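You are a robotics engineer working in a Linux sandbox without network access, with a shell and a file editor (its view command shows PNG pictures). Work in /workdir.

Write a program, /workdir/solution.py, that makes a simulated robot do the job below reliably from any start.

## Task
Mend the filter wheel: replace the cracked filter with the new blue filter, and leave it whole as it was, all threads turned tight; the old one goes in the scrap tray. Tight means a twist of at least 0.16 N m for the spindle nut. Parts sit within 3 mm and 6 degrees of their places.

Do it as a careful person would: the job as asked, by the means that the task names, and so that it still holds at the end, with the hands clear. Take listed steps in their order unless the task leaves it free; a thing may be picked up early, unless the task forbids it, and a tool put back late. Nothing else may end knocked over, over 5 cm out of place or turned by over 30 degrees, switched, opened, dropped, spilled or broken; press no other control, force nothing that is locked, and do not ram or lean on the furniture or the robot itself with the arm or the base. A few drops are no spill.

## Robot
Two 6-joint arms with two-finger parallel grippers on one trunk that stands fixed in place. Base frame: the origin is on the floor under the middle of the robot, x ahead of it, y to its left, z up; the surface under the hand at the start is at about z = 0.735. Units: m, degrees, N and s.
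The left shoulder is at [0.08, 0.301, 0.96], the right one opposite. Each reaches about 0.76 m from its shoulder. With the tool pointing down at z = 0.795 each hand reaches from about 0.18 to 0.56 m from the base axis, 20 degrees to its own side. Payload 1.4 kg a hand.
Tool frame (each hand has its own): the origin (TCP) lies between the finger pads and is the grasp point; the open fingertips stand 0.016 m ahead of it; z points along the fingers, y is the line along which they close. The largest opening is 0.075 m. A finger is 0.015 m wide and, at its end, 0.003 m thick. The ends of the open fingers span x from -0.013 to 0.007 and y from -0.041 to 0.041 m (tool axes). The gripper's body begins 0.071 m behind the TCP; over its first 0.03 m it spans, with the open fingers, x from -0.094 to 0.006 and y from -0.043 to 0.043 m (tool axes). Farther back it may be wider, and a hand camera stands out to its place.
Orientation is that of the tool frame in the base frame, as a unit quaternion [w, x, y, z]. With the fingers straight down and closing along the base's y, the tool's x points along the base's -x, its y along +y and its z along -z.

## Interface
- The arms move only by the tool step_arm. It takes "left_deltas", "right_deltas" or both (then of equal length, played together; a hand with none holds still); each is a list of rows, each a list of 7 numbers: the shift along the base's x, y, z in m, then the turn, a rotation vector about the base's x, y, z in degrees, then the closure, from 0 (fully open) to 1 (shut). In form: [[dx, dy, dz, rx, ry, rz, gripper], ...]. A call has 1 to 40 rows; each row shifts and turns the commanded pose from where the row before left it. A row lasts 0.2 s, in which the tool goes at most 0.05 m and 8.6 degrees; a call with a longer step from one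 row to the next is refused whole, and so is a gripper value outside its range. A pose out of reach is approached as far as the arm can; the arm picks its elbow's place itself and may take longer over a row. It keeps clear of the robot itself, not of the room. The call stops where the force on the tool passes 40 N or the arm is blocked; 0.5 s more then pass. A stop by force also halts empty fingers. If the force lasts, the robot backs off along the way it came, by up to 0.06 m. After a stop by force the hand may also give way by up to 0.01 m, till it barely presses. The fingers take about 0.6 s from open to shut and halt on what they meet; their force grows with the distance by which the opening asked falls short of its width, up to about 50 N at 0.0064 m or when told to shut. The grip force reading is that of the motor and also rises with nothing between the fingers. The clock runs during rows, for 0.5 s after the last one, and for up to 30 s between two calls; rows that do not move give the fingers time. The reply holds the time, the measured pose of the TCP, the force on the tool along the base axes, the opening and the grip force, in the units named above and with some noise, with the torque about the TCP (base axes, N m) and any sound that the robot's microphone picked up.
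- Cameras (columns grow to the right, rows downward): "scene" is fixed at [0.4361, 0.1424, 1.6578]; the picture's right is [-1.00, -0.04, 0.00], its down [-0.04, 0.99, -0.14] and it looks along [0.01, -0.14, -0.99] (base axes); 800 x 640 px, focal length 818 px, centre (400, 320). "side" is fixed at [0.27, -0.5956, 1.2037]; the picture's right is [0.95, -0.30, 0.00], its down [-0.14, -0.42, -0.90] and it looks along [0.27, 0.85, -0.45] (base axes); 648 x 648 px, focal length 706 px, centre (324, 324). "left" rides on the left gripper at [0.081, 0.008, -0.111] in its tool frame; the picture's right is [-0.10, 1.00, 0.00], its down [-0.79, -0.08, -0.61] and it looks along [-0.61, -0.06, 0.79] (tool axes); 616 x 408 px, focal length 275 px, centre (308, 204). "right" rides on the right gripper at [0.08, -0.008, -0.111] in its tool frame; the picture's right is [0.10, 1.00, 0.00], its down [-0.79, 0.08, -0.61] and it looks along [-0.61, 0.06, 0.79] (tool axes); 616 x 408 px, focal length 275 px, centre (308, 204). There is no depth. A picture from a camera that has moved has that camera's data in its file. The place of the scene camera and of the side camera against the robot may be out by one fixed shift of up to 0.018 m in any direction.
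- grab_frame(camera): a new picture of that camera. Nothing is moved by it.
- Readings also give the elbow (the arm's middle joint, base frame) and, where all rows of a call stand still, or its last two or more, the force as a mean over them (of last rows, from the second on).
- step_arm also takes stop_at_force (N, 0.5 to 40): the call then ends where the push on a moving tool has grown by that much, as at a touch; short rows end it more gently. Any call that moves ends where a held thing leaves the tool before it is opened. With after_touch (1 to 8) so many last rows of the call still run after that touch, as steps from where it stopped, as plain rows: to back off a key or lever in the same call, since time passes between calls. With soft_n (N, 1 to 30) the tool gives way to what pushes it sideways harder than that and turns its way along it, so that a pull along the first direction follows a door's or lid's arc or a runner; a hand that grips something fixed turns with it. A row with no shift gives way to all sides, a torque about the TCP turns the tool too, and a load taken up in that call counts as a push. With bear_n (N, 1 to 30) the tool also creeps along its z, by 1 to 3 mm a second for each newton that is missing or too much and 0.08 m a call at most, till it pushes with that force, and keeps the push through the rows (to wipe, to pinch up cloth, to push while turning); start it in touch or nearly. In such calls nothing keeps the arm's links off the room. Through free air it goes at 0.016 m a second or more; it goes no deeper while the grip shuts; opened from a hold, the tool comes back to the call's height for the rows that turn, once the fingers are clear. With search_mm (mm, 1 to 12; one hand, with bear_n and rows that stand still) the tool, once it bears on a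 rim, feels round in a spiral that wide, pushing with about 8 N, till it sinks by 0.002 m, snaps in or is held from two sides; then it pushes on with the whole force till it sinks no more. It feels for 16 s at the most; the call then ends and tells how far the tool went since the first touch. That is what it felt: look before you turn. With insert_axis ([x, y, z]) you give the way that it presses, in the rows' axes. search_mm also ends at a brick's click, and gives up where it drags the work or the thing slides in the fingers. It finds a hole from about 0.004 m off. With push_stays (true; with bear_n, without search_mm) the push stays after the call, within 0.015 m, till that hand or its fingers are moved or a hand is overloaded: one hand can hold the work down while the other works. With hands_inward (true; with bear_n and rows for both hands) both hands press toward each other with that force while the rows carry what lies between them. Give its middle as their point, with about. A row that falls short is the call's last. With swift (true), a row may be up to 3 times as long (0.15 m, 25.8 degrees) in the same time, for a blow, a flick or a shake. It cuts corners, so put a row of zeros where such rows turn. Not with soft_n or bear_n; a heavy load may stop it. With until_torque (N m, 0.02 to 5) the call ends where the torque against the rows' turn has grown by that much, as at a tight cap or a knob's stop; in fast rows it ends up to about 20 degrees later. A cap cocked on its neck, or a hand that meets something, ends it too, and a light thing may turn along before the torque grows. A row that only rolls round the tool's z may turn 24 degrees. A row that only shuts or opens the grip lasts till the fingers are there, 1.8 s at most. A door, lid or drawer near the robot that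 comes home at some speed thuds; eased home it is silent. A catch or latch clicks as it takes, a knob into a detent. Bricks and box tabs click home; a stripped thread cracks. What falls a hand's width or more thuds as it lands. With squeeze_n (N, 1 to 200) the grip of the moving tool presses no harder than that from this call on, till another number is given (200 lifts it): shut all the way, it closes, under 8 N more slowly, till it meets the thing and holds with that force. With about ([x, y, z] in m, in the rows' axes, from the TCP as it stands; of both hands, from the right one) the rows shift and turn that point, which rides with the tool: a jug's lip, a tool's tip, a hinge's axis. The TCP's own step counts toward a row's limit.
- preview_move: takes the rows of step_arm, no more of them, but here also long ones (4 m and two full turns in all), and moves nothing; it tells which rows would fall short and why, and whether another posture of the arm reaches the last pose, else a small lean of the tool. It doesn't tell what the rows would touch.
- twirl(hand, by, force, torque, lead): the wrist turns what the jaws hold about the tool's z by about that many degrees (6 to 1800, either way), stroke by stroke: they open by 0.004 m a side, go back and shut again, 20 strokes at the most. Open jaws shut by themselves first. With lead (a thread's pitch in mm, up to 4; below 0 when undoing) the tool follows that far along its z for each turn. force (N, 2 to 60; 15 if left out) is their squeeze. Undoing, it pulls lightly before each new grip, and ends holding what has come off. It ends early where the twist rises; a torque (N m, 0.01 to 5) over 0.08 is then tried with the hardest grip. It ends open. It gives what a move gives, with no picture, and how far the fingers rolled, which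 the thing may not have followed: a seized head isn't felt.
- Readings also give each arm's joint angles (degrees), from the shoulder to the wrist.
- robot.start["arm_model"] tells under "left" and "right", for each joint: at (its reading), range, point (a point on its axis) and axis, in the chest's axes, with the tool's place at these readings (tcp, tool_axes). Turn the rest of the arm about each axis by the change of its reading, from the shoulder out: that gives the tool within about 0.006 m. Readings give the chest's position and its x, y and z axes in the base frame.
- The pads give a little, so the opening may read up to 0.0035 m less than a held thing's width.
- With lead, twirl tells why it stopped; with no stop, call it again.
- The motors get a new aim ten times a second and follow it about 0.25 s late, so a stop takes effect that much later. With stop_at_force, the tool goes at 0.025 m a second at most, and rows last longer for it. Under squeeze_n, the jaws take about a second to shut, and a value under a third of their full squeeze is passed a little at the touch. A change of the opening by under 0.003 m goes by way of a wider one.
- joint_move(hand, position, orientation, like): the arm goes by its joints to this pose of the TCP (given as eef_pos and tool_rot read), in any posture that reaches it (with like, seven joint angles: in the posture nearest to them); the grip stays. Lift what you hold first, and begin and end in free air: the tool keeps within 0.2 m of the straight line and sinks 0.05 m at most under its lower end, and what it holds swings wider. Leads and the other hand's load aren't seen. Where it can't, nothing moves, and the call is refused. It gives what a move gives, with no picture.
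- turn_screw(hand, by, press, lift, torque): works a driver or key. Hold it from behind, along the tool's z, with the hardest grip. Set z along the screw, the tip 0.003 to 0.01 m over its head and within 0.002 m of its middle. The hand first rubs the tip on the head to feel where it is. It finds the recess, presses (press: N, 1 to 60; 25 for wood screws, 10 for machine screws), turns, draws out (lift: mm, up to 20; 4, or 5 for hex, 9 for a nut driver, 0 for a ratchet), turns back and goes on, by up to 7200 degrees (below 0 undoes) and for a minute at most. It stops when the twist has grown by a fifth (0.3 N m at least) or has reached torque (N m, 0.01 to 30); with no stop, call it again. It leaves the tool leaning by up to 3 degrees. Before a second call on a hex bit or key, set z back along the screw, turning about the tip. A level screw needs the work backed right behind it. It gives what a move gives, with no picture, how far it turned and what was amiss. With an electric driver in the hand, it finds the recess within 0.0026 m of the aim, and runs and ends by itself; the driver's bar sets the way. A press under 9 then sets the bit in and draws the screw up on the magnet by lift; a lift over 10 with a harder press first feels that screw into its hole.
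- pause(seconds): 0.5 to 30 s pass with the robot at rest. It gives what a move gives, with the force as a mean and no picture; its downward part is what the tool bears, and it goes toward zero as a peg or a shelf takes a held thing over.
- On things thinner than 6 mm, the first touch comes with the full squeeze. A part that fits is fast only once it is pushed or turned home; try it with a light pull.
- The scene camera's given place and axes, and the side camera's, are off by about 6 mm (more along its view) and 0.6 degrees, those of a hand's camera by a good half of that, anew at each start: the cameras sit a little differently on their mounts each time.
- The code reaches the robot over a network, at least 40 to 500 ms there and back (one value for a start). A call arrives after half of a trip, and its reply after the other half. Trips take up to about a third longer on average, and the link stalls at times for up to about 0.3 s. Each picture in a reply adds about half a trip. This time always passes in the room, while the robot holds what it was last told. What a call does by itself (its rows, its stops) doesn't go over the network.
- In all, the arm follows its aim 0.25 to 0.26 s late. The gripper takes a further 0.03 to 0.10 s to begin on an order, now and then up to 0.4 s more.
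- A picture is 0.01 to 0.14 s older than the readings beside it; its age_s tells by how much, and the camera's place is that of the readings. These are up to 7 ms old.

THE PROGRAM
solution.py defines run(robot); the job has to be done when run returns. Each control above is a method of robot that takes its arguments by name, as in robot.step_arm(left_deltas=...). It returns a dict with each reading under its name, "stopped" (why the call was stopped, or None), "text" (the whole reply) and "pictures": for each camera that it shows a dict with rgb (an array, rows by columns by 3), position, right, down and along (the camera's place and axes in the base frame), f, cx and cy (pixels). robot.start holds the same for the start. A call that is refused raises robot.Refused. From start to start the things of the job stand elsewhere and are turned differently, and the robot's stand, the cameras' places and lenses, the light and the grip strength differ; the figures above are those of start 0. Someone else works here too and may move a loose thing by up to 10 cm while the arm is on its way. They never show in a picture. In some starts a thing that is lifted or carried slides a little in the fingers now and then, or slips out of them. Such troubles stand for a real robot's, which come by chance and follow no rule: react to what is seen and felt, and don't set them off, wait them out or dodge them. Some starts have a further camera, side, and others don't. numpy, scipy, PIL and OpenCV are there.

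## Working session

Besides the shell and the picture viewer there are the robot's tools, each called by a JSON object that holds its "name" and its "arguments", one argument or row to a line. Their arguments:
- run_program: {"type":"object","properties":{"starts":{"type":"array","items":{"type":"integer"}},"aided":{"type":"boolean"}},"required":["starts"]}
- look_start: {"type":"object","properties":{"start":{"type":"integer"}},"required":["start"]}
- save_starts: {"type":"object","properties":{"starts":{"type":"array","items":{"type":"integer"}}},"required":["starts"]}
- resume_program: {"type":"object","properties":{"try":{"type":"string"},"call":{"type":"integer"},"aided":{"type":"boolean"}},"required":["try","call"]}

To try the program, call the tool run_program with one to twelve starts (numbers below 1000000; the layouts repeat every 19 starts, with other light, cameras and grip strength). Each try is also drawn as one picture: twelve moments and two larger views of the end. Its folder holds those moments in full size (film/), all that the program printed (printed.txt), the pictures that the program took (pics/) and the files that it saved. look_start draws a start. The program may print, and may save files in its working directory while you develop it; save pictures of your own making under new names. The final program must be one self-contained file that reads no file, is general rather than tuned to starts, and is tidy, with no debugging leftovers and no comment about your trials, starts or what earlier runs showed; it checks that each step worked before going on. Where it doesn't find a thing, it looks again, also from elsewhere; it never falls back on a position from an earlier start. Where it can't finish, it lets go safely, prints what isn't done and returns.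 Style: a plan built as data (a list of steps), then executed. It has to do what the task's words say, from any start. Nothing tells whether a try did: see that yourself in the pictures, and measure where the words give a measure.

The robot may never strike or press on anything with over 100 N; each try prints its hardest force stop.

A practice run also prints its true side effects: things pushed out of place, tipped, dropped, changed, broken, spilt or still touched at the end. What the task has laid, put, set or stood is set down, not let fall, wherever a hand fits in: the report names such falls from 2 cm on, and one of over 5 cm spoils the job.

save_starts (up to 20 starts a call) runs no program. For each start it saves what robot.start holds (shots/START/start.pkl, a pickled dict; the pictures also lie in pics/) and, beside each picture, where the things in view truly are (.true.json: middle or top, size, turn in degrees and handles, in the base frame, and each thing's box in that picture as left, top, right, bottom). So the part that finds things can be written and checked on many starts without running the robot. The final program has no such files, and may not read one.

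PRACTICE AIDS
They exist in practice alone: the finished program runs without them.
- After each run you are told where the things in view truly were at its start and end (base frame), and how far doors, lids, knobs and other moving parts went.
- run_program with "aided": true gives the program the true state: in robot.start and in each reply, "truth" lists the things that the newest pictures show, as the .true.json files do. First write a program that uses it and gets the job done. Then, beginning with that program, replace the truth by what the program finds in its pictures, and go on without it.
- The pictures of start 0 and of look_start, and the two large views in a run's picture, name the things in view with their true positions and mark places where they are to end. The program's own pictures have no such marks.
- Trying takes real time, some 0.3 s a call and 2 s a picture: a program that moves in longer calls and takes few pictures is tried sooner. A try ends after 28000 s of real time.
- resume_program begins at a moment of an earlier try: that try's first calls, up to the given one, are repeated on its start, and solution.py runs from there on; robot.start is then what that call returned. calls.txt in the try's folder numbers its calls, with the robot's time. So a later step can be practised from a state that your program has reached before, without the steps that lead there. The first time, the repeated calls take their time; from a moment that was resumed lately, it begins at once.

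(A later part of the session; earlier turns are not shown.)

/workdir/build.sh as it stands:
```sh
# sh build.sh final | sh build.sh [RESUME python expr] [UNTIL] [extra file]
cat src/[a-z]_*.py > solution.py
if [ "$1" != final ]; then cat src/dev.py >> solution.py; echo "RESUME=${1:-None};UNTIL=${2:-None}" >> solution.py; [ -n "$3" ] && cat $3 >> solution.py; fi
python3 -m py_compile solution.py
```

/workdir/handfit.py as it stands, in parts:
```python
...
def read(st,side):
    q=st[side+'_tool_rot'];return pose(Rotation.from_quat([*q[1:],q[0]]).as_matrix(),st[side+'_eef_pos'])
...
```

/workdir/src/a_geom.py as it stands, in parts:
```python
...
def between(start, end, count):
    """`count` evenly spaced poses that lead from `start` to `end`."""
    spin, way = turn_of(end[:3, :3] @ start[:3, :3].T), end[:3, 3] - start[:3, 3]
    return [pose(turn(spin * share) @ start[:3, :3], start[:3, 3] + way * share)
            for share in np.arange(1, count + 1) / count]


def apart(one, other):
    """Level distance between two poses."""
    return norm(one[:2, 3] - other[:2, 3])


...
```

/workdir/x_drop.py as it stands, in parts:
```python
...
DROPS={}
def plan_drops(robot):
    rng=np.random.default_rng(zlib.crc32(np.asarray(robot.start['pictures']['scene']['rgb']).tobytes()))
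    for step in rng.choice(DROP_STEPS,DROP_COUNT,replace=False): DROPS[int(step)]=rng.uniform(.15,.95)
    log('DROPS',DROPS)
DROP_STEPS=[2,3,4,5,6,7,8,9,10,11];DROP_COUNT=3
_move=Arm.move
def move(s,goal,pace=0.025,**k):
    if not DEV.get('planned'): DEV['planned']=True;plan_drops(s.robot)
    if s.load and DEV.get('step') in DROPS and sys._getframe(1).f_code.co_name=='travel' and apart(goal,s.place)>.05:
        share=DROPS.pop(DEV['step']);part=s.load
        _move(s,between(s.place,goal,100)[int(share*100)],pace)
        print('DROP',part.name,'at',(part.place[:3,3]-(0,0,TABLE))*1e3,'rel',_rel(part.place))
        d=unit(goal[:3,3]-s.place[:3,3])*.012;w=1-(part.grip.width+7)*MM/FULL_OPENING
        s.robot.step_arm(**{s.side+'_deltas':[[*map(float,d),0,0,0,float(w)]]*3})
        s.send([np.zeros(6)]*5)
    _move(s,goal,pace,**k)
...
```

View /workdir/v/a.png

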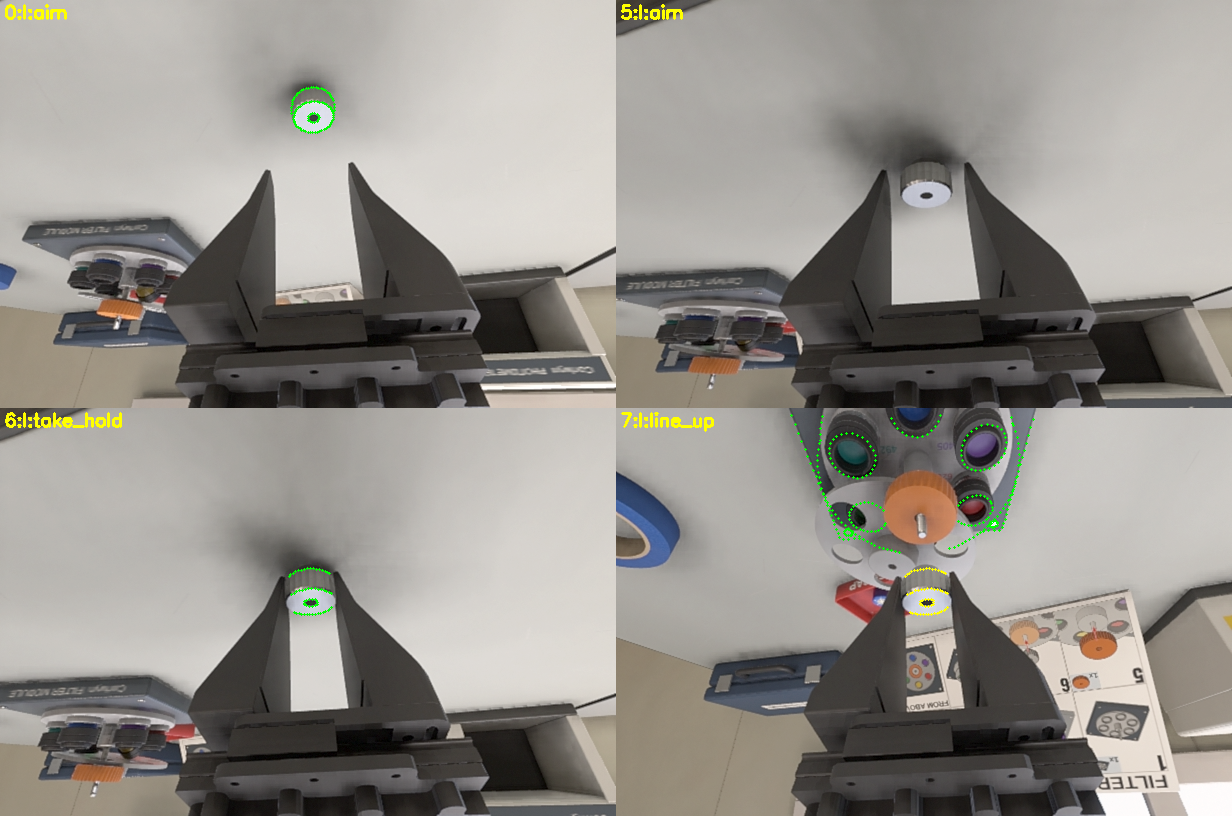

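```bash
cd /workdir && python3 - <<'EOF'
s=open('x_drop.py').read()
s=s.replace("DROP_COUNT=3","DROP_COUNT=2").replace("DROPS[int(step)]=rng.uniform(.15,.95)","DROPS[int(step)]=rng.uniform(.15,.95) if rng.random()<.55 or step<7 else 0")
s=s.replace("        _move(s,between(s.place,goal,100)[int(share*100)],pace)\n","        if share: _move(s,between(s.place,goal,100)[int(share*100)],pace)\n")
s=s.replace("sys._getframe(1).f_code.co_name=='travel' and apart(goal,s.place)>.05:","sys._getframe(1).f_code.co_name=='travel' and (apart(goal,s.place)>.05 or not DROPS[DEV['step']]):")
open('x_drop2.py','w').write(s)
EOF
sh build.sh None None x_drop2.py
```

```text
(no output)
```

{"name": "run_program", "arguments": {
  "starts": [310,258,320,321,322,323,324,325,326,327,330,332],
  "aided": true
}}

```text
start 310: the program ran to its end; ended at 1395 s after 1069 calls; force stops 0; side effects: none; picture: runs/051_start310/film.png
truly, at the start (base frame, m): filter module middle [0.545, 0.126, 0.786], turned -77.0 degrees; blue filter middle [0.541, -0.026, 0.744], turned 30.0 degrees; baffle ring middle [0.502, 0.116, 0.786], turned -77.0 degrees; teal filter middle [0.532, 0.083, 0.776], turned -77.0 degrees; baffle ring middle [0.532, 0.083, 0.786], turned -77.0 degrees; green filter middle [0.576, 0.093, 0.776], turned -77.0 degrees; baffle ring middle [0.576, 0.093, 0.786], turned -77.0 degrees; yellow filter middle [0.589, 0.136, 0.776], turned -77.0 degrees; baffle ring middle [0.589, 0.136, 0.786], turned -77.0 degrees; red filter middle [0.558, 0.169, 0.776], turned -77.0 degrees; baffle ring middle [0.558, 0.169, 0.786], turned -77.0 degrees; purple filter middle [0.515, 0.159, 0.776], turned -77.0 degrees; baffle ring middle [0.515, 0.159,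 0.786], turned -77.0 degrees; wheel cover middle [0.545, 0.126, 0.801], turned -77.0 degrees; belt pulley middle [0.545, 0.126, 0.818], turned -77.0 degrees; spindle nut middle [0.545, 0.126, 0.834], turned -77.0 degrees
truly, at the end (base frame, m): filter module middle [0.545, 0.126, 0.786], turned -77.0 degrees; blue filter middle [0.501, 0.116, 0.776], turned 50.0 degrees; baffle ring middle [0.501, 0.116, 0.786], turned -62.0 degrees; teal filter middle [0.532, 0.083, 0.776], turned -77.0 degrees; baffle ring middle [0.532, 0.083, 0.786], turned -77.0 degrees; green filter middle [0.576, 0.093, 0.776], turned -77.0 degrees; baffle ring middle [0.576, 0.093, 0.786], turned -77.0 degrees; yellow filter middle [0.589, 0.136, 0.776], turned -77.0 degrees; baffle ring middle [0.589, 0.136, 0.786], turned -77.0 degrees; red filter middle [0.559, 0.169, 0.776], turned -77.0 degrees; baffle ring middle [0.558, 0.168, 0.786], turned -77.0 degrees; purple filter middle [0.515, 0.159, 0.776], turned -77.0 degrees; baffle ring middle [0.515, 0.158, 0.786], turned -77.0 degrees; wheel cover middle [0.546, 0.125, 0.801], turned -77.0 degrees; belt pulley middle [0.545, 0.125, 0.818], turned -80.0 degrees; spindle nut middle [0.545, 0.126, 0.834], turned 3.0 degrees
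DROP cracked filter at [414.3   16.83  50.46] rel [-119.75  -96.59   50.46]
scrap cracked filter: the cracked filter slipped out of the fingers
rescue ends cracked filter False [427.55  68.07   2.92] None []
DROP spindle nut at [359.17 358.89  17.55] rel [-174.89  245.47   17.55]
fit spindle nut: the spindle nut slipped out of the fingers
rescue ends spindle nut False [342.8  336.76  -0.98] None [([0.355, 0.348, 0.744], 0)]
tilted []
Done t=1395 calls=1069 pics=264

start 258: the program ran to its end; ended at 1325 s after 1112 calls; force stops 0; side effects: none; picture: runs/051_start258/film.png
truly, at the start (base frame, m): filter module middle [0.511, 0.062, 0.786], turned -103.0 degrees; blue filter middle [0.552, -0.119, 0.744], turned -127.0 degrees; baffle ring middle [0.468, 0.072, 0.786], turned -103.0 degrees; teal filter middle [0.481, 0.029, 0.776], turned -103.0 degrees; baffle ring middle [0.481, 0.029, 0.786], turned -103.0 degrees; green filter middle [0.525, 0.019, 0.776], turned -103.0 degrees; baffle ring middle [0.525, 0.019, 0.786], turned -103.0 degrees; yellow filter middle [0.555, 0.052, 0.776], turned -103.0 degrees; baffle ring middle [0.555, 0.052, 0.786], turned -103.0 degrees; red filter middle [0.542, 0.095, 0.776], turned -103.0 degrees; baffle ring middle [0.542, 0.095, 0.786], turned -103.0 degrees; purple filter middle [0.498, 0.105, 0.776], turned -103.0 degrees; baffle ring middle [0.498, 0.105, 0.786], turned -103.0 degrees; wheel cover middle [0.511, 0.062, 0.801], turned -103.0 degrees; belt pulley middle [0.511, 0.062, 0.818], turned -103.0 degrees; spindle nut middle [0.511, 0.062, 0.834], turned -103.0 degrees
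truly, at the end (base frame, m): filter module middle [0.511, 0.062, 0.786], turned -103.0 degrees; blue filter middle [0.467, 0.072, 0.776], turned -124.0 degrees; baffle ring middle [0.467, 0.072, 0.786], turned -101.0 degrees; teal filter middle [0.481, 0.029, 0.776], turned -103.0 degrees; baffle ring middle [0.481, 0.03, 0.786], turned -103.0 degrees; green filter middle [0.525, 0.02, 0.776], turned -103.0 degrees; baffle ring middle [0.525, 0.02, 0.786], turned -103.0 degrees; yellow filter middle [0.555, 0.052, 0.776], turned -103.0 degrees; baffle ring middle [0.555, 0.052, 0.786], turned -103.0 degrees; red filter middle [0.542, 0.095, 0.776], turned -103.0 degrees; baffle ring middle [0.542, 0.095, 0.786], turned -103.0 degrees; purple filter middle [0.498, 0.105, 0.776], turned -103.0 degrees; baffle ring middle [0.499, 0.105, 0.786], turned -103.0 degrees; wheel cover middle [0.512, 0.063, 0.801], turned -44.0 degrees; belt pulley middle [0.512, 0.062, 0.818], turned -101.0 degrees; spindle nut middle [0.511, 0.062, 0.834], turned -21.0 degrees
DROP belt pulley at [429.44 179.04  84.87] rel [-101.5   101.2    84.87]
set aside belt pulley: the belt pulley slipped out of the fingers
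rescue ends belt pulley False [427.58 177.89  -1.25] None [([0.408, 0.161, 0.742], 0)]
scrap cracked filter: the cracked filter is not where it was
DROP wheel cover at [490.54 362.38  15.92] rel [-40.4  284.54  15.92]
fit wheel cover: the wheel cover slipped out of the fingers
rescue ends wheel cover False [491.98 360.95  -1.21] None [([0.472, 0.343, 0.745], 0)]
tilted []
Done t=1324 calls=1112 pics=275

start 320: the program ran to its end; ended at 1328 s after 894 calls; force stops 0; side effects: none; picture: runs/051_start320/film.png
truly, at the start (base frame, m): filter module middle [0.481, 0.211, 0.786], turned -115.0 degrees; blue filter middle [0.666, 0.096, 0.744], turned -72.0 degrees; baffle ring middle [0.44, 0.229, 0.786], turned -115.0 degrees; teal filter middle [0.445, 0.185, 0.776], turned -115.0 degrees; baffle ring middle [0.445, 0.185, 0.786], turned -115.0 degrees; green filter middle [0.486, 0.166, 0.776], turned -115.0 degrees; baffle ring middle [0.486, 0.166, 0.786], turned -115.0 degrees; yellow filter middle [0.522, 0.192, 0.776], turned -115.0 degrees; baffle ring middle [0.522, 0.192, 0.786], turned -115.0 degrees; red filter middle [0.518, 0.237, 0.776], turned -115.0 degrees; baffle ring middle [0.518, 0.237, 0.786], turned -115.0 degrees; purple filter middle [0.477, 0.256, 0.776], turned -115.0 degrees; baffle ring middle [0.477, 0.255, 0.786], turned -115.0 degrees; wheel cover middle [0.481, 0.211, 0.801], turned -115.0 degrees; belt pulley middle [0.481, 0.211, 0.818], turned -115.0 degrees; spindle nut middle [0.481, 0.211, 0.834], turned -115.0 degrees
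truly, at the end (base frame, m): filter module middle [0.481, 0.211, 0.786], turned -115.0 degrees; blue filter middle [0.44, 0.23, 0.776], turned -101.0 degrees; baffle ring middle [0.44, 0.23, 0.786], turned -115.0 degrees; teal filter middle [0.445, 0.185, 0.776], turned -114.0 degrees; baffle ring middle [0.445, 0.185, 0.786], turned -114.0 degrees; green filter middle [0.486, 0.166, 0.776], turned -114.0 degrees; baffle ring middle [0.486, 0.166, 0.786], turned -115.0 degrees; yellow filter middle [0.522, 0.192, 0.776], turned -114.0 degrees; baffle ring middle [0.522, 0.192, 0.786], turned -115.0 degrees; red filter middle [0.518, 0.237, 0.776], turned -114.0 degrees; baffle ring middle [0.518, 0.237, 0.786], turned -115.0 degrees; purple filter middle [0.477, 0.256, 0.776], turned -115.0 degrees; baffle ring middle [0.477, 0.255, 0.786], turned -114.0 degrees; wheel cover middle [0.481, 0.211, 0.801], turned -115.0 degrees; belt pulley middle [0.481, 0.211, 0.818], turned -117.0 degrees; spindle nut middle [0.481, 0.211, 0.834], turned 0.0 degrees
DROP baffle ring at [388.25 349.4   17.68] rel [-96.67 132.67  17.68]
fit baffle ring: the baffle ring slipped out of the fingers
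rescue ends baffle ring False [388.14 349.06   0.23] None [([0.385, 0.342, 0.743], 0)]
DROP belt pulley at [315.63 320.48  18.38] rel [-169.29  103.75   18.38]
fit belt pulley: the belt pulley slipped out of the fingers
rescue ends belt pulley False [317.33 320.56  -0.64] None [([0.314, 0.313, 0.742], 0)]
tilted []
Done t=1327 calls=894 pics=220

start 321: the program ran to its end; ended at 1156 s after 865 calls; force stops 0; side effects: none; picture: runs/051_start321/film.png
truly, at the start (base frame, m): filter module middle [0.407, 0.19, 0.786], turned -89.0 degrees; blue filter middle [0.631, 0.137, 0.744], turned -133.0 degrees; baffle ring middle [0.362, 0.19, 0.786], turned -89.0 degrees; teal filter middle [0.385, 0.151, 0.776], turned -89.0 degrees; baffle ring middle [0.385, 0.151, 0.786], turned -89.0 degrees; green filter middle [0.43, 0.151, 0.776], turned -89.0 degrees; baffle ring middle [0.43, 0.151, 0.786], turned -90.0 degrees; yellow filter middle [0.452, 0.19, 0.776], turned -89.0 degrees; baffle ring middle [0.452, 0.19, 0.786], turned -89.0 degrees; red filter middle [0.43, 0.229, 0.776], turned -89.0 degrees; baffle ring middle [0.43, 0.229, 0.786], turned -89.0 degrees; purple filter middle [0.385, 0.229, 0.776], turned -89.0 degrees; baffle ring middle [0.385, 0.229, 0.786], turned -90.0 degrees; wheel cover middle [0.407, 0.19, 0.801], turned -89.0 degrees; belt pulley middle [0.407, 0.19, 0.818], turned -89.0 degrees; spindle nut middle [0.407, 0.19, 0.834], turned -89.0 degrees
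truly, at the end (base frame, m): filter module middle [0.407, 0.19, 0.786], turned -90.0 degrees; blue filter middle [0.362, 0.189, 0.776], turned -125.0 degrees; baffle ring middle [0.362, 0.19, 0.786], turned -89.0 degrees; teal filter middle [0.385, 0.151, 0.776], turned -90.0 degrees; baffle ring middle [0.385, 0.151, 0.786], turned -90.0 degrees; green filter middle [0.43, 0.151, 0.776], turned -90.0 degrees; baffle ring middle [0.43, 0.152, 0.786], turned -90.0 degrees; yellow filter middle [0.452, 0.19, 0.776], turned -90.0 degrees; baffle ring middle [0.452, 0.19, 0.786], turned -90.0 degrees; red filter middle [0.43, 0.229, 0.776], turned -90.0 degrees; baffle ring middle [0.429, 0.229, 0.786], turned -90.0 degrees; purple filter middle [0.385, 0.229, 0.776], turned -90.0 degrees; baffle ring middle [0.385, 0.228, 0.786], turned -90.0 degrees; wheel cover middle [0.408, 0.19, 0.801], turned -90.0 degrees; belt pulley middle [0.407, 0.19, 0.818], turned -20.0 degrees; spindle nut middle [0.407, 0.19, 0.834], turned 22.0 degrees
DROP new filter at [486.84  48.53  59.72] rel [  84.59 -145.76   59.72]
fit new filter: the new filter slipped out of the fingers
rescue ends new filter False [484.59  38.62   2.23] None [([0.489, 0.036, 0.744], 0)]
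DROP belt pulley at [376.56 240.39 100.95] rel [-25.69  46.1  100.95]
fit belt pulley: the belt pulley slipped out of the fingers
rescue ends belt pulley False [311.57 360.27   0.26] None [([0.317, 0.356, 0.742], 0)]
tilted []
Done t=1155 calls=865 pics=199

start 322: the program ran to its end; ended at 1054 s after 723 calls; force stops 0; side effects: none; picture: runs/051_start322/film.png
truly, at the start (base frame, m): filter module middle [0.457, 0.169, 0.786], turned -85.0 degrees; blue filter middle [0.535, -0.04, 0.744], turned 107.0 degrees; baffle ring middle [0.412, 0.165, 0.786], turned -85.0 degrees; teal filter middle [0.438, 0.128, 0.776], turned -85.0 degrees; baffle ring middle [0.438, 0.128, 0.786], turned -85.0 degrees; green filter middle [0.483, 0.132, 0.776], turned -85.0 degrees; baffle ring middle [0.483, 0.132, 0.786], turned -85.0 degrees; yellow filter middle [0.502, 0.173, 0.776], turned -85.0 degrees; baffle ring middle [0.502, 0.173, 0.786], turned -85.0 degrees; red filter middle [0.476, 0.21, 0.776], turned -85.0 degrees; baffle ring middle [0.476, 0.21, 0.786], turned -85.0 degrees; purple filter middle [0.431, 0.206, 0.776], turned -85.0 degrees; baffle ring middle [0.431, 0.206, 0.786], turned -85.0 degrees; wheel cover middle [0.457, 0.169, 0.801], turned -85.0 degrees; belt pulley middle [0.457, 0.169, 0.818], turned -85.0 degrees; spindle nut middle [0.457, 0.169, 0.834], turned -85.0 degrees
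truly, at the end (base frame, m): filter module middle [0.457, 0.169, 0.786], turned -85.0 degrees; blue filter middle [0.412, 0.165, 0.776], turned 106.0 degrees; baffle ring middle [0.412, 0.165, 0.786], turned -84.0 degrees; teal filter middle [0.438, 0.128, 0.776], turned -85.0 degrees; baffle ring middle [0.438, 0.128, 0.786], turned -85.0 degrees; green filter middle [0.483, 0.132, 0.776], turned -85.0 degrees; baffle ring middle [0.483, 0.132, 0.786], turned -85.0 degrees; yellow filter middle [0.502, 0.173, 0.776], turned -85.0 degrees; baffle ring middle [0.502, 0.173, 0.786], turned -85.0 degrees; red filter middle [0.476, 0.21, 0.776], turned -85.0 degrees; baffle ring middle [0.476, 0.209, 0.786], turned -85.0 degrees; purple filter middle [0.431, 0.206, 0.776], turned -85.0 degrees; baffle ring middle [0.431, 0.205, 0.786], turned -85.0 degrees; wheel cover middle [0.457, 0.169, 0.801], turned 155.0 degrees; belt pulley middle [0.456, 0.169, 0.818], turned -83.0 degrees; spindle nut middle [0.448, 0.187, 0.834], turned 18.0 degrees
DROP spindle nut at [375.7  317.36  62.01] rel [-67.94 164.23  62.01]
set aside spindle nut: the spindle nut slipped out of the fingers
rescue ends spindle nut False [372.57 317.81   0.34] None [([0.384, 0.332, 0.744], 0)]
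set aside wheel cover: the wheel cover slipped out of the fingers
rescue ends wheel cover False [489.82 378.65  -0.24] None [([0.501, 0.394, 0.745], 0)]
DROP spindle nut at [435.09 171.68 122.42] rel [ -8.55  18.55 122.42]
fit spindle nut: the spindle nut slipped out of the fingers
rescue ends spindle nut False [784.8   17.68  -2.31] None []
fit spindle nut: the spindle nut is out of reach
fit spindle nut: the spindle nut is out of reach
fit spindle nut: the spindle nut is out of reach
fit spindle nut: the spindle nut is out of reach
Not done from fit spindle nut

start 323: the program ran to its end; ended at 1257 s after 906 calls; force stops 0; side effects: none; picture: runs/051_start323/film.png
truly, at the start (base frame, m): filter module middle [0.49, 0.202, 0.786], turned -94.0 degrees; blue filter middle [0.583, 0.045, 0.744], turned -150.0 degrees; baffle ring middle [0.445, 0.205, 0.786], turned -94.0 degrees; teal filter middle [0.465, 0.165, 0.776], turned -94.0 degrees; baffle ring middle [0.465, 0.165, 0.786], turned -94.0 degrees; green filter middle [0.51, 0.162, 0.776], turned -94.0 degrees; baffle ring middle [0.51, 0.162, 0.786], turned -94.0 degrees; yellow filter middle [0.535, 0.199, 0.776], turned -94.0 degrees; baffle ring middle [0.535, 0.199, 0.786], turned -94.0 degrees; red filter middle [0.515, 0.239, 0.776], turned -94.0 degrees; baffle ring middle [0.515, 0.239, 0.786], turned -94.0 degrees; purple filter middle [0.47, 0.242, 0.776], turned -94.0 degrees; baffle ring middle [0.47, 0.242, 0.786], turned -94.0 degrees; wheel cover middle [0.49, 0.202, 0.801], turned -94.0 degrees; belt pulley middle [0.49, 0.202, 0.818], turned -94.0 degrees; spindle nut middle [0.49, 0.202, 0.834], turned -94.0 degrees
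truly, at the end (base frame, m): filter module middle [0.49, 0.202, 0.786], turned -94.0 degrees; blue filter middle [0.444, 0.205, 0.776], turned -151.0 degrees; baffle ring middle [0.445, 0.205, 0.786], turned -94.0 degrees; teal filter middle [0.465, 0.165, 0.776], turned -94.0 degrees; baffle ring middle [0.465, 0.165, 0.786], turned -94.0 degrees; green filter middle [0.509, 0.162, 0.776], turned -94.0 degrees; baffle ring middle [0.509, 0.162, 0.786], turned -94.0 degrees; yellow filter middle [0.534, 0.199, 0.776], turned -94.0 degrees; baffle ring middle [0.534, 0.199, 0.786], turned -94.0 degrees; red filter middle [0.515, 0.239, 0.776], turned -94.0 degrees; baffle ring middle [0.514, 0.239, 0.786], turned -94.0 degrees; purple filter middle [0.47, 0.242, 0.776], turned -94.0 degrees; baffle ring middle [0.47, 0.243, 0.786], turned -94.0 degrees; wheel cover middle [0.49, 0.202, 0.801], turned -34.0 degrees; belt pulley middle [0.489, 0.202, 0.818], turned -94.0 degrees; spindle nut middle [0.49, 0.202, 0.834], turned 19.0 degrees
DROP spindle nut at [391.41 319.65  72.78] rel [-96.49 128.55  72.78]
set aside spindle nut: the spindle nut slipped out of the fingers
rescue ends spindle nut False [391.74 317.85   0.45] None [([0.394, 0.33, 0.744], 0)]
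DROP wheel cover at [459.07 430.29  18.51] rel [-28.82 239.19  18.51]
fit wheel cover: the wheel cover slipped out of the fingers
rescue ends wheel cover False [458.47 429.83   0.32] None [([0.461, 0.439, 0.745], 0)]
tilted []
Done t=1257 calls=906 pics=230

start 324: the program ran to its end; ended at 1282 s after 1093 calls; force stops 0; side effects: none; picture: runs/051_start324/film.png
truly, at the start (base frame, m): filter module middle [0.514, 0.092, 0.786], turned -55.0 degrees; blue filter middle [0.579, -0.062, 0.744], turned -6.0 degrees; baffle ring middle [0.477, 0.066, 0.786], turned -55.0 degrees; teal filter middle [0.518, 0.047, 0.776], turned -55.0 degrees; baffle ring middle [0.518, 0.047, 0.786], turned -55.0 degrees; green filter middle [0.555, 0.072, 0.776], turned -55.0 degrees; baffle ring middle [0.555, 0.072, 0.786], turned -55.0 degrees; yellow filter middle [0.551, 0.117, 0.776], turned -55.0 degrees; baffle ring middle [0.551, 0.117, 0.786], turned -55.0 degrees; red filter middle [0.51, 0.136, 0.776], turned -55.0 degrees; baffle ring middle [0.51, 0.136, 0.786], turned -55.0 degrees; purple filter middle [0.473, 0.111, 0.776], turned -55.0 degrees; baffle ring middle [0.473, 0.111, 0.786], turned -55.0 degrees; wheel cover middle [0.514, 0.092, 0.801], turned -55.0 degrees; belt pulley middle [0.514, 0.092, 0.818], turned -55.0 degrees; spindle nut middle [0.514, 0.092, 0.834], turned -55.0 degrees
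truly, at the end (base frame, m): filter module middle [0.514, 0.092, 0.786], turned -55.0 degrees; blue filter middle [0.478, 0.066, 0.776], turned 5.0 degrees; baffle ring middle [0.35, -0.081, 0.743], turned -92.0 degrees; teal filter middle [0.518, 0.047, 0.776], turned -55.0 degrees; baffle ring middle [0.518, 0.047, 0.786], turned -55.0 degrees; green filter middle [0.555, 0.072, 0.776], turned -55.0 degrees; baffle ring middle [0.554, 0.073, 0.786], turned -55.0 degrees; yellow filter middle [0.551, 0.117, 0.776], turned -55.0 degrees; baffle ring middle [0.551, 0.117, 0.786], turned -55.0 degrees; red filter middle [0.51, 0.136, 0.776], turned -55.0 degrees; baffle ring middle [0.51, 0.136, 0.786], turned -55.0 degrees; purple filter middle [0.473, 0.111, 0.776], turned -55.0 degrees; baffle ring middle [0.474, 0.111, 0.786], turned -55.0 degrees; wheel cover middle [0.3, 0.218, 0.745], turned -55.0 degrees; belt pulley middle [0.409, 0.397, 0.742], turned -55.0 degrees; spindle nut middle [0.348, 0.337, 0.744], turned -55.0 degrees
DROP baffle ring at [454.57 198.95  83.87] rel [-69.25  86.14  83.87]
set aside baffle ring: the baffle ring slipped out of the fingers
rescue ends baffle ring False [499.11 216.23   1.99] None [([0.486, 0.193, 0.743], 180)]
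fit baffle ring: the baffle ring does not go onto its seat
fit baffle ring: the baffle ring does not go onto its seat
fit baffle ring: the baffle ring does not go onto its seat
fit baffle ring: the baffle ring does not go onto its seat
fit baffle ring: the baffle ring does not go onto its seat
Not done from fit baffle ring

start 325: the program ran to its end; ended at 603 s after 296 calls; force stops 0; side effects: none; picture: runs/051_start325/film.png
truly, at the start (base frame, m): filter module middle [0.512, 0.176, 0.786], turned -125.0 degrees; blue filter middle [0.564, -0.073, 0.744], turned 121.0 degrees; baffle ring middle [0.476, 0.202, 0.786], turned -125.0 degrees; teal filter middle [0.472, 0.157, 0.776], turned -125.0 degrees; baffle ring middle [0.472, 0.157, 0.786], turned -125.0 degrees; green filter middle [0.509, 0.132, 0.776], turned -125.0 degrees; baffle ring middle [0.509, 0.132, 0.786], turned -125.0 degrees; yellow filter middle [0.549, 0.151, 0.776], turned -125.0 degrees; baffle ring middle [0.549, 0.151, 0.786], turned -125.0 degrees; red filter middle [0.553, 0.195, 0.776], turned -125.0 degrees; baffle ring middle [0.553, 0.195, 0.786], turned -125.0 degrees; purple filter middle [0.516, 0.221, 0.776], turned -125.0 degrees; baffle ring middle [0.516, 0.221, 0.786], turned -125.0 degrees; wheel cover middle [0.512, 0.176, 0.801], turned -125.0 degrees; belt pulley middle [0.512, 0.176, 0.818], turned -125.0 degrees; spindle nut middle [0.512, 0.176, 0.834], turned -125.0 degrees
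truly, at the end (base frame, m): filter module middle [0.512, 0.176, 0.786], turned -125.0 degrees; blue filter middle [0.564, -0.073, 0.744], turned 121.0 degrees; baffle ring middle [0.476, 0.202, 0.786], turned -125.0 degrees; teal filter middle [0.472, 0.157, 0.776], turned -125.0 degrees; baffle ring middle [0.472, 0.158, 0.786], turned -125.0 degrees; green filter middle [0.509, 0.132, 0.776], turned -125.0 degrees; baffle ring middle [0.509, 0.132, 0.786], turned -125.0 degrees; yellow filter middle [0.549, 0.151, 0.776], turned -125.0 degrees; baffle ring middle [0.549, 0.151, 0.786], turned -125.0 degrees; red filter middle [0.553, 0.195, 0.776], turned -125.0 degrees; baffle ring middle [0.553, 0.195, 0.786], turned -125.0 degrees; purple filter middle [0.516, 0.221, 0.776], turned -125.0 degrees; baffle ring middle [0.516, 0.221, 0.786], turned -125.0 degrees; wheel cover middle [0.512, 0.176, 0.801], turned -125.0 degrees; belt pulley middle [0.512, 0.176, 0.818], turned -125.0 degrees; spindle nut middle [0.415, 0.274, 0.744], turned 119.0 degrees
DROP spindle nut at [449.32 243.78 100.46] rel [-51.5   66.31 100.46]
set aside spindle nut: the spindle nut slipped out of the fingers
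rescue ends spindle nut True [401.5  274.11   2.75] None [([0.415, 0.274, 0.744], 180)]
set aside spindle nut: the spindle nut is not where it was
rescue ends spindle nut False [385.92 634.88   4.7 ] None [([0.415, 0.274, 0.744], 180)]
set aside spindle nut: the spindle nut has moved
rescue ends spindle nut False [379.07 610.2    5.85] None [([0.415, 0.274, 0.744], 180)]
set aside spindle nut: the spindle nut has moved
rescue ends spindle nut True [401.95 274.85   2.23] None [([0.415, 0.274, 0.744], 180)]
set aside spindle nut: the spindle nut is not where it was
Not done from set aside spindle nut

start 326: the program ran to its end; ended at 1183 s after 954 calls; force stops 0; side effects: none; picture: runs/051_start326/film.png
truly, at the start (base frame, m): filter module middle [0.531, 0.198, 0.786], turned -142.0 degrees; blue filter middle [0.496, -0.033, 0.744], turned -43.0 degrees; baffle ring middle [0.503, 0.233, 0.786], turned -142.0 degrees; teal filter middle [0.486, 0.191, 0.776], turned -142.0 degrees; baffle ring middle [0.486, 0.191, 0.786], turned -142.0 degrees; green filter middle [0.514, 0.156, 0.776], turned -142.0 degrees; baffle ring middle [0.514, 0.156, 0.786], turned -142.0 degrees; yellow filter middle [0.559, 0.162, 0.776], turned -142.0 degrees; baffle ring middle [0.559, 0.162, 0.786], turned -142.0 degrees; red filter middle [0.575, 0.204, 0.776], turned -142.0 degrees; baffle ring middle [0.575, 0.204, 0.786], turned -142.0 degrees; purple filter middle [0.548, 0.239, 0.776], turned -142.0 degrees; baffle ring middle [0.548, 0.239, 0.786], turned -142.0 degrees; wheel cover middle [0.531, 0.198, 0.801], turned -142.0 degrees; belt pulley middle [0.531, 0.198, 0.818], turned -142.0 degrees; spindle nut middle [0.531, 0.198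, 0.834], turned -142.0 degrees
truly, at the end (base frame, m): filter module middle [0.531, 0.197, 0.786], turned -142.0 degrees; blue filter middle [0.503, 0.232, 0.776], turned -43.0 degrees; baffle ring middle [0.503, 0.233, 0.786], turned -141.0 degrees; teal filter middle [0.487, 0.191, 0.776], turned -142.0 degrees; baffle ring middle [0.487, 0.191, 0.786], turned -142.0 degrees; green filter middle [0.514, 0.156, 0.776], turned -142.0 degrees; baffle ring middle [0.514, 0.156, 0.786], turned -142.0 degrees; yellow filter middle [0.559, 0.162, 0.776], turned -142.0 degrees; baffle ring middle [0.559, 0.162, 0.786], turned -142.0 degrees; red filter middle [0.575, 0.204, 0.776], turned -142.0 degrees; baffle ring middle [0.575, 0.204, 0.786], turned -142.0 degrees; purple filter middle [0.547, 0.239, 0.776], turned -142.0 degrees; baffle ring middle [0.547, 0.239, 0.786], turned -142.0 degrees; wheel cover middle [0.531, 0.198, 0.801], turned -142.0 degrees; belt pulley middle [0.531, 0.198, 0.818], turned -139.0 degrees; spindle nut middle [0.531, 0.197, 0.834], turned 24.0 degrees
DROP spindle nut at [509.69 216.83 110.7 ] rel [-35.88  34.13 110.7 ]
set aside spindle nut: the spindle nut slipped out of the fingers
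rescue ends spindle nut False [360.07 361.28   0.86] None [([0.347, 0.375, 0.744], 0)]
DROP wheel cover at [299.64 510.86  21.39] rel [-245.93  328.15   21.39]
fit wheel cover: the wheel cover slipped out of the fingers
rescue ends wheel cover False [301.29 511.52   2.5 ] None [([0.291, 0.525, 0.745], 0)]
tilted []
Done t=1183 calls=954 pics=248

start 327: the program ran to its end; ended at 1540 s after 942 calls; force stops 0; side effects: none; picture: runs/051_start327/film.png
truly, at the start (base frame, m): filter module middle [0.539, 0.208, 0.786], turned -97.0 degrees; blue filter middle [0.534, 0.041, 0.744], turned 63.0 degrees; baffle ring middle [0.494, 0.214, 0.786], turned -97.0 degrees; teal filter middle [0.511, 0.172, 0.776], turned -97.0 degrees; baffle ring middle [0.511, 0.172, 0.786], turned -97.0 degrees; green filter middle [0.556, 0.166, 0.776], turned -97.0 degrees; baffle ring middle [0.556, 0.166, 0.786], turned -97.0 degrees; yellow filter middle [0.583, 0.202, 0.776], turned -97.0 degrees; baffle ring middle [0.583, 0.202, 0.786], turned -97.0 degrees; red filter middle [0.566, 0.244, 0.776], turned -97.0 degrees; baffle ring middle [0.566, 0.244, 0.786], turned -97.0 degrees; purple filter middle [0.521, 0.249, 0.776], turned -97.0 degrees; baffle ring middle [0.521, 0.249, 0.786], turned -97.0 degrees; wheel cover middle [0.539, 0.208, 0.801], turned -97.0 degrees; belt pulley middle [0.539, 0.208, 0.818], turned -97.0 degrees; spindle nut middle [0.539, 0.208, 0.834], turned -97.0 degrees
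truly, at the end (base frame, m): filter module middle [0.539, 0.208, 0.786], turned -97.0 degrees; blue filter middle [0.324, 0.202, 0.747], turned 23.0 degrees; baffle ring middle [0.317, 0.402, 0.743], turned 139.0 degrees; teal filter middle [0.511, 0.171, 0.776], turned -95.0 degrees; baffle ring middle [0.512, 0.172, 0.786], turned -94.0 degrees; green filter middle [0.556, 0.166, 0.776], turned -97.0 degrees; baffle ring middle [0.556, 0.167, 0.786], turned -97.0 degrees; yellow filter middle [0.583, 0.202, 0.776], turned -97.0 degrees; baffle ring middle [0.583, 0.202, 0.786], turned -97.0 degrees; red filter middle [0.566, 0.244, 0.776], turned -97.0 degrees; baffle ring middle [0.566, 0.243, 0.786], turned -97.0 degrees; purple filter middle [0.521, 0.249, 0.776], turned -97.0 degrees; baffle ring middle [0.521, 0.249, 0.786], turned -97.0 degrees; wheel cover middle [0.311, 0.237, 0.745], turned -97.0 degrees; belt pulley middle [0.402, 0.434, 0.742], turned -97.0 degrees; spindle nut middle [0.37, 0.354, 0.744], turned 9.0 degrees
DROP baffle ring at [351.98 366.64  49.81] rel [-177.28  152.53   49.81]
set aside baffle ring: the baffle ring slipped out of the fingers
rescue ends baffle ring False [305.15 406.11   0.84] None [([0.317, 0.402, 0.743], 0)]
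DROP new filter at [489.27 191.74  80.23] rel [-39.98 -22.37  80.23]
fit new filter: the new filter slipped out of the fingers
rescue ends new filter True [483.34 224.93  81.39] None [([0.324, 0.202, 0.747], 15)]
fit new filter: the fallen new filter is nowhere to be seen
rescue ends new filter True [483.34 224.93  81.39] None [([0.324, 0.202, 0.747], 15)]
fit new filter: the fallen new filter is nowhere to be seen
rescue ends new filter True [483.34 224.93  81.39] None [([0.324, 0.202, 0.747], 15)]
fit new filter: the fallen new filter is nowhere to be seen
rescue ends new filter True [483.34 224.93  81.39] None [([0.324, 0.202, 0.747], 15)]
fit new filter: the fallen new filter is nowhere to be seen
Not done from fit new filter

start 330: the program ran to its end; ended at 2410 s after 1523 calls; force stops 0; side effects: none; picture: runs/051_start330/film.png
truly, at the start (base frame, m): filter module middle [0.528, 0.209, 0.786], turned -24.0 degrees; blue filter middle [0.381, 0.11, 0.744], turned 146.0 degrees; baffle ring middle [0.51, 0.167, 0.786], turned -24.0 degrees; teal filter middle [0.555, 0.172, 0.776], turned -24.0 degrees; baffle ring middle [0.555, 0.172, 0.786], turned -24.0 degrees; green filter middle [0.573, 0.213, 0.776], turned -24.0 degrees; baffle ring middle [0.573, 0.213, 0.786], turned -24.0 degrees; yellow filter middle [0.547, 0.25, 0.776], turned -24.0 degrees; baffle ring middle [0.547, 0.25, 0.786], turned -24.0 degrees; red filter middle [0.502, 0.245, 0.776], turned -24.0 degrees; baffle ring middle [0.502, 0.245, 0.786], turned -24.0 degrees; purple filter middle [0.484, 0.204, 0.776], turned -24.0 degrees; baffle ring middle [0.484, 0.204, 0.786], turned -24.0 degrees; wheel cover middle [0.528, 0.209, 0.801], turned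 -24.0 degrees; belt pulley middle [0.528, 0.209, 0.818], turned -24.0 degrees; spindle nut middle [0.528, 0.209, 0.834], turned -24.0 degrees
truly, at the end (base frame, m): filter module middle [0.528, 0.208, 0.786], turned -24.0 degrees; blue filter middle [0.511, 0.167, 0.776], turned 138.0 degrees; baffle ring middle [0.406, 0.021, 0.743], turned 32.0 degrees; teal filter middle [0.555, 0.172, 0.776], turned -24.0 degrees; baffle ring middle [0.555, 0.172, 0.786], turned -24.0 degrees; green filter middle [0.573, 0.213, 0.776], turned -24.0 degrees; baffle ring middle [0.573, 0.213, 0.786], turned -24.0 degrees; yellow filter middle [0.547, 0.25, 0.776], turned -24.0 degrees; baffle ring middle [0.547, 0.25, 0.786], turned -24.0 degrees; red filter middle [0.502, 0.245, 0.776], turned -24.0 degrees; baffle ring middle [0.501, 0.244, 0.786], turned -24.0 degrees; purple filter middle [0.484, 0.204, 0.776], turned -24.0 degrees; baffle ring middle [0.484, 0.204, 0.786], turned -24.0 degrees; wheel cover middle [0.47, 0.448, 0.745], turned -24.0 degrees; belt pulley middle [0.359, 0.368, 0.742], turned -23.0 degrees; spindle nut middle [0.5, 0.244, 0.802], turned 91.0 degrees
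DROP spindle nut at [497.9  230.31 110.56] rel [-30.99  29.96 110.56]
set aside spindle nut: the spindle nut slipped out of the fingers
rescue ends spindle nut False [ 723.18 -145.17   -2.28] None [([0.501, 0.244, 0.802], 33)]
DROP baffle ring at [353.75 389.23  95.37] rel [-175.14  188.88   95.37]
set aside baffle ring: the baffle ring slipped out of the fingers
rescue ends baffle ring True [334.69 417.95  95.59] None [([0.362, 0.354, 0.757], 180)]
set aside baffle ring: the fallen baffle ring is nowhere to be seen
rescue ends baffle ring True [334.69 417.95  95.59] None [([0.362, 0.354, 0.757], 180)]
set aside baffle ring: the fallen baffle ring is nowhere to be seen
rescue ends baffle ring False [300.19 119.86   5.38] None []
fit baffle ring: the baffle ring does not go onto its seat
fit baffle ring: the baffle ring does not go onto its seat
fit baffle ring: the baffle ring does not go onto its seat
fit baffle ring: the baffle ring does not go onto its seat
fit baffle ring: the baffle ring does not go onto its seat
Not done from fit baffle ring

start 332: the program ran to its end; ended at 1235 s after 991 calls; force stops 0; side effects: none; picture: runs/051_start332/film.png
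truly, at the start (base frame, m): filter module middle [0.539, 0.185, 0.786], turned -87.0 degrees; blue filter middle [0.689, -0.205, 0.744], turned 105.0 degrees; baffle ring middle [0.494, 0.183, 0.786], turned -87.0 degrees; teal filter middle [0.519, 0.145, 0.776], turned -87.0 degrees; baffle ring middle [0.519, 0.145, 0.786], turned -87.0 degrees; green filter middle [0.564, 0.147, 0.776], turned -87.0 degrees; baffle ring middle [0.564, 0.147, 0.786], turned -87.0 degrees; yellow filter middle [0.584, 0.187, 0.776], turned -87.0 degrees; baffle ring middle [0.584, 0.187, 0.786], turned -87.0 degrees; red filter middle [0.56, 0.225, 0.776], turned -87.0 degrees; baffle ring middle [0.56, 0.225, 0.786], turned -87.0 degrees; purple filter middle [0.515, 0.223, 0.776], turned -87.0 degrees; baffle ring middle [0.515, 0.223, 0.786], turned -87.0 degrees; wheel cover middle [0.539, 0.185, 0.801], turned -87.0 degrees; belt pulley middle [0.539, 0.185, 0.818], turned -87.0 degrees; spindle nut middle [0.539, 0.185, 0.834], turned -87.0 degrees
truly, at the end (base frame, m): filter module middle [0.539, 0.185, 0.786], turned -87.0 degrees; blue filter middle [0.494, 0.182, 0.776], turned 168.0 degrees; baffle ring middle [0.494, 0.182, 0.786], turned -88.0 degrees; teal filter middle [0.519, 0.145, 0.776], turned -87.0 degrees; baffle ring middle [0.519, 0.145, 0.786], turned -87.0 degrees; green filter middle [0.564, 0.147, 0.776], turned -87.0 degrees; baffle ring middle [0.564, 0.147, 0.786], turned -87.0 degrees; yellow filter middle [0.584, 0.188, 0.776], turned -87.0 degrees; baffle ring middle [0.584, 0.187, 0.786], turned -87.0 degrees; red filter middle [0.56, 0.225, 0.776], turned -87.0 degrees; baffle ring middle [0.559, 0.225, 0.786], turned -87.0 degrees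; purple filter middle [0.515, 0.223, 0.776], turned -87.0 degrees; baffle ring middle [0.515, 0.223, 0.786], turned -87.0 degrees; wheel cover middle [0.539, 0.185, 0.801], turned -87.0 degrees; belt pulley middle [0.54, 0.185, 0.818], turned -35.0 degrees; spindle nut middle [0.539, 0.185, 0.834], turned 16.0 degrees
scrap cracked filter: the cracked filter is not where it was
DROP new filter at [ 577.39 -144.84   67.49] rel [  55.96 -336.31   67.49]
fit new filter: the new filter slipped out of the fingers
rescue ends new filter False [ 598.38 -143.07   -2.71] None [([0.608, -0.146, 0.744], 0)]
DROP spindle nut at [398.11 318.14  47.33] rel [-123.32  126.68   47.33]
fit spindle nut: the spindle nut slipped out of the fingers
rescue ends spindle nut False [413.65 303.69  -1.27] None [([0.433, 0.298, 0.744], 0)]
tilted []
Done t=1235 calls=991 pics=240
```

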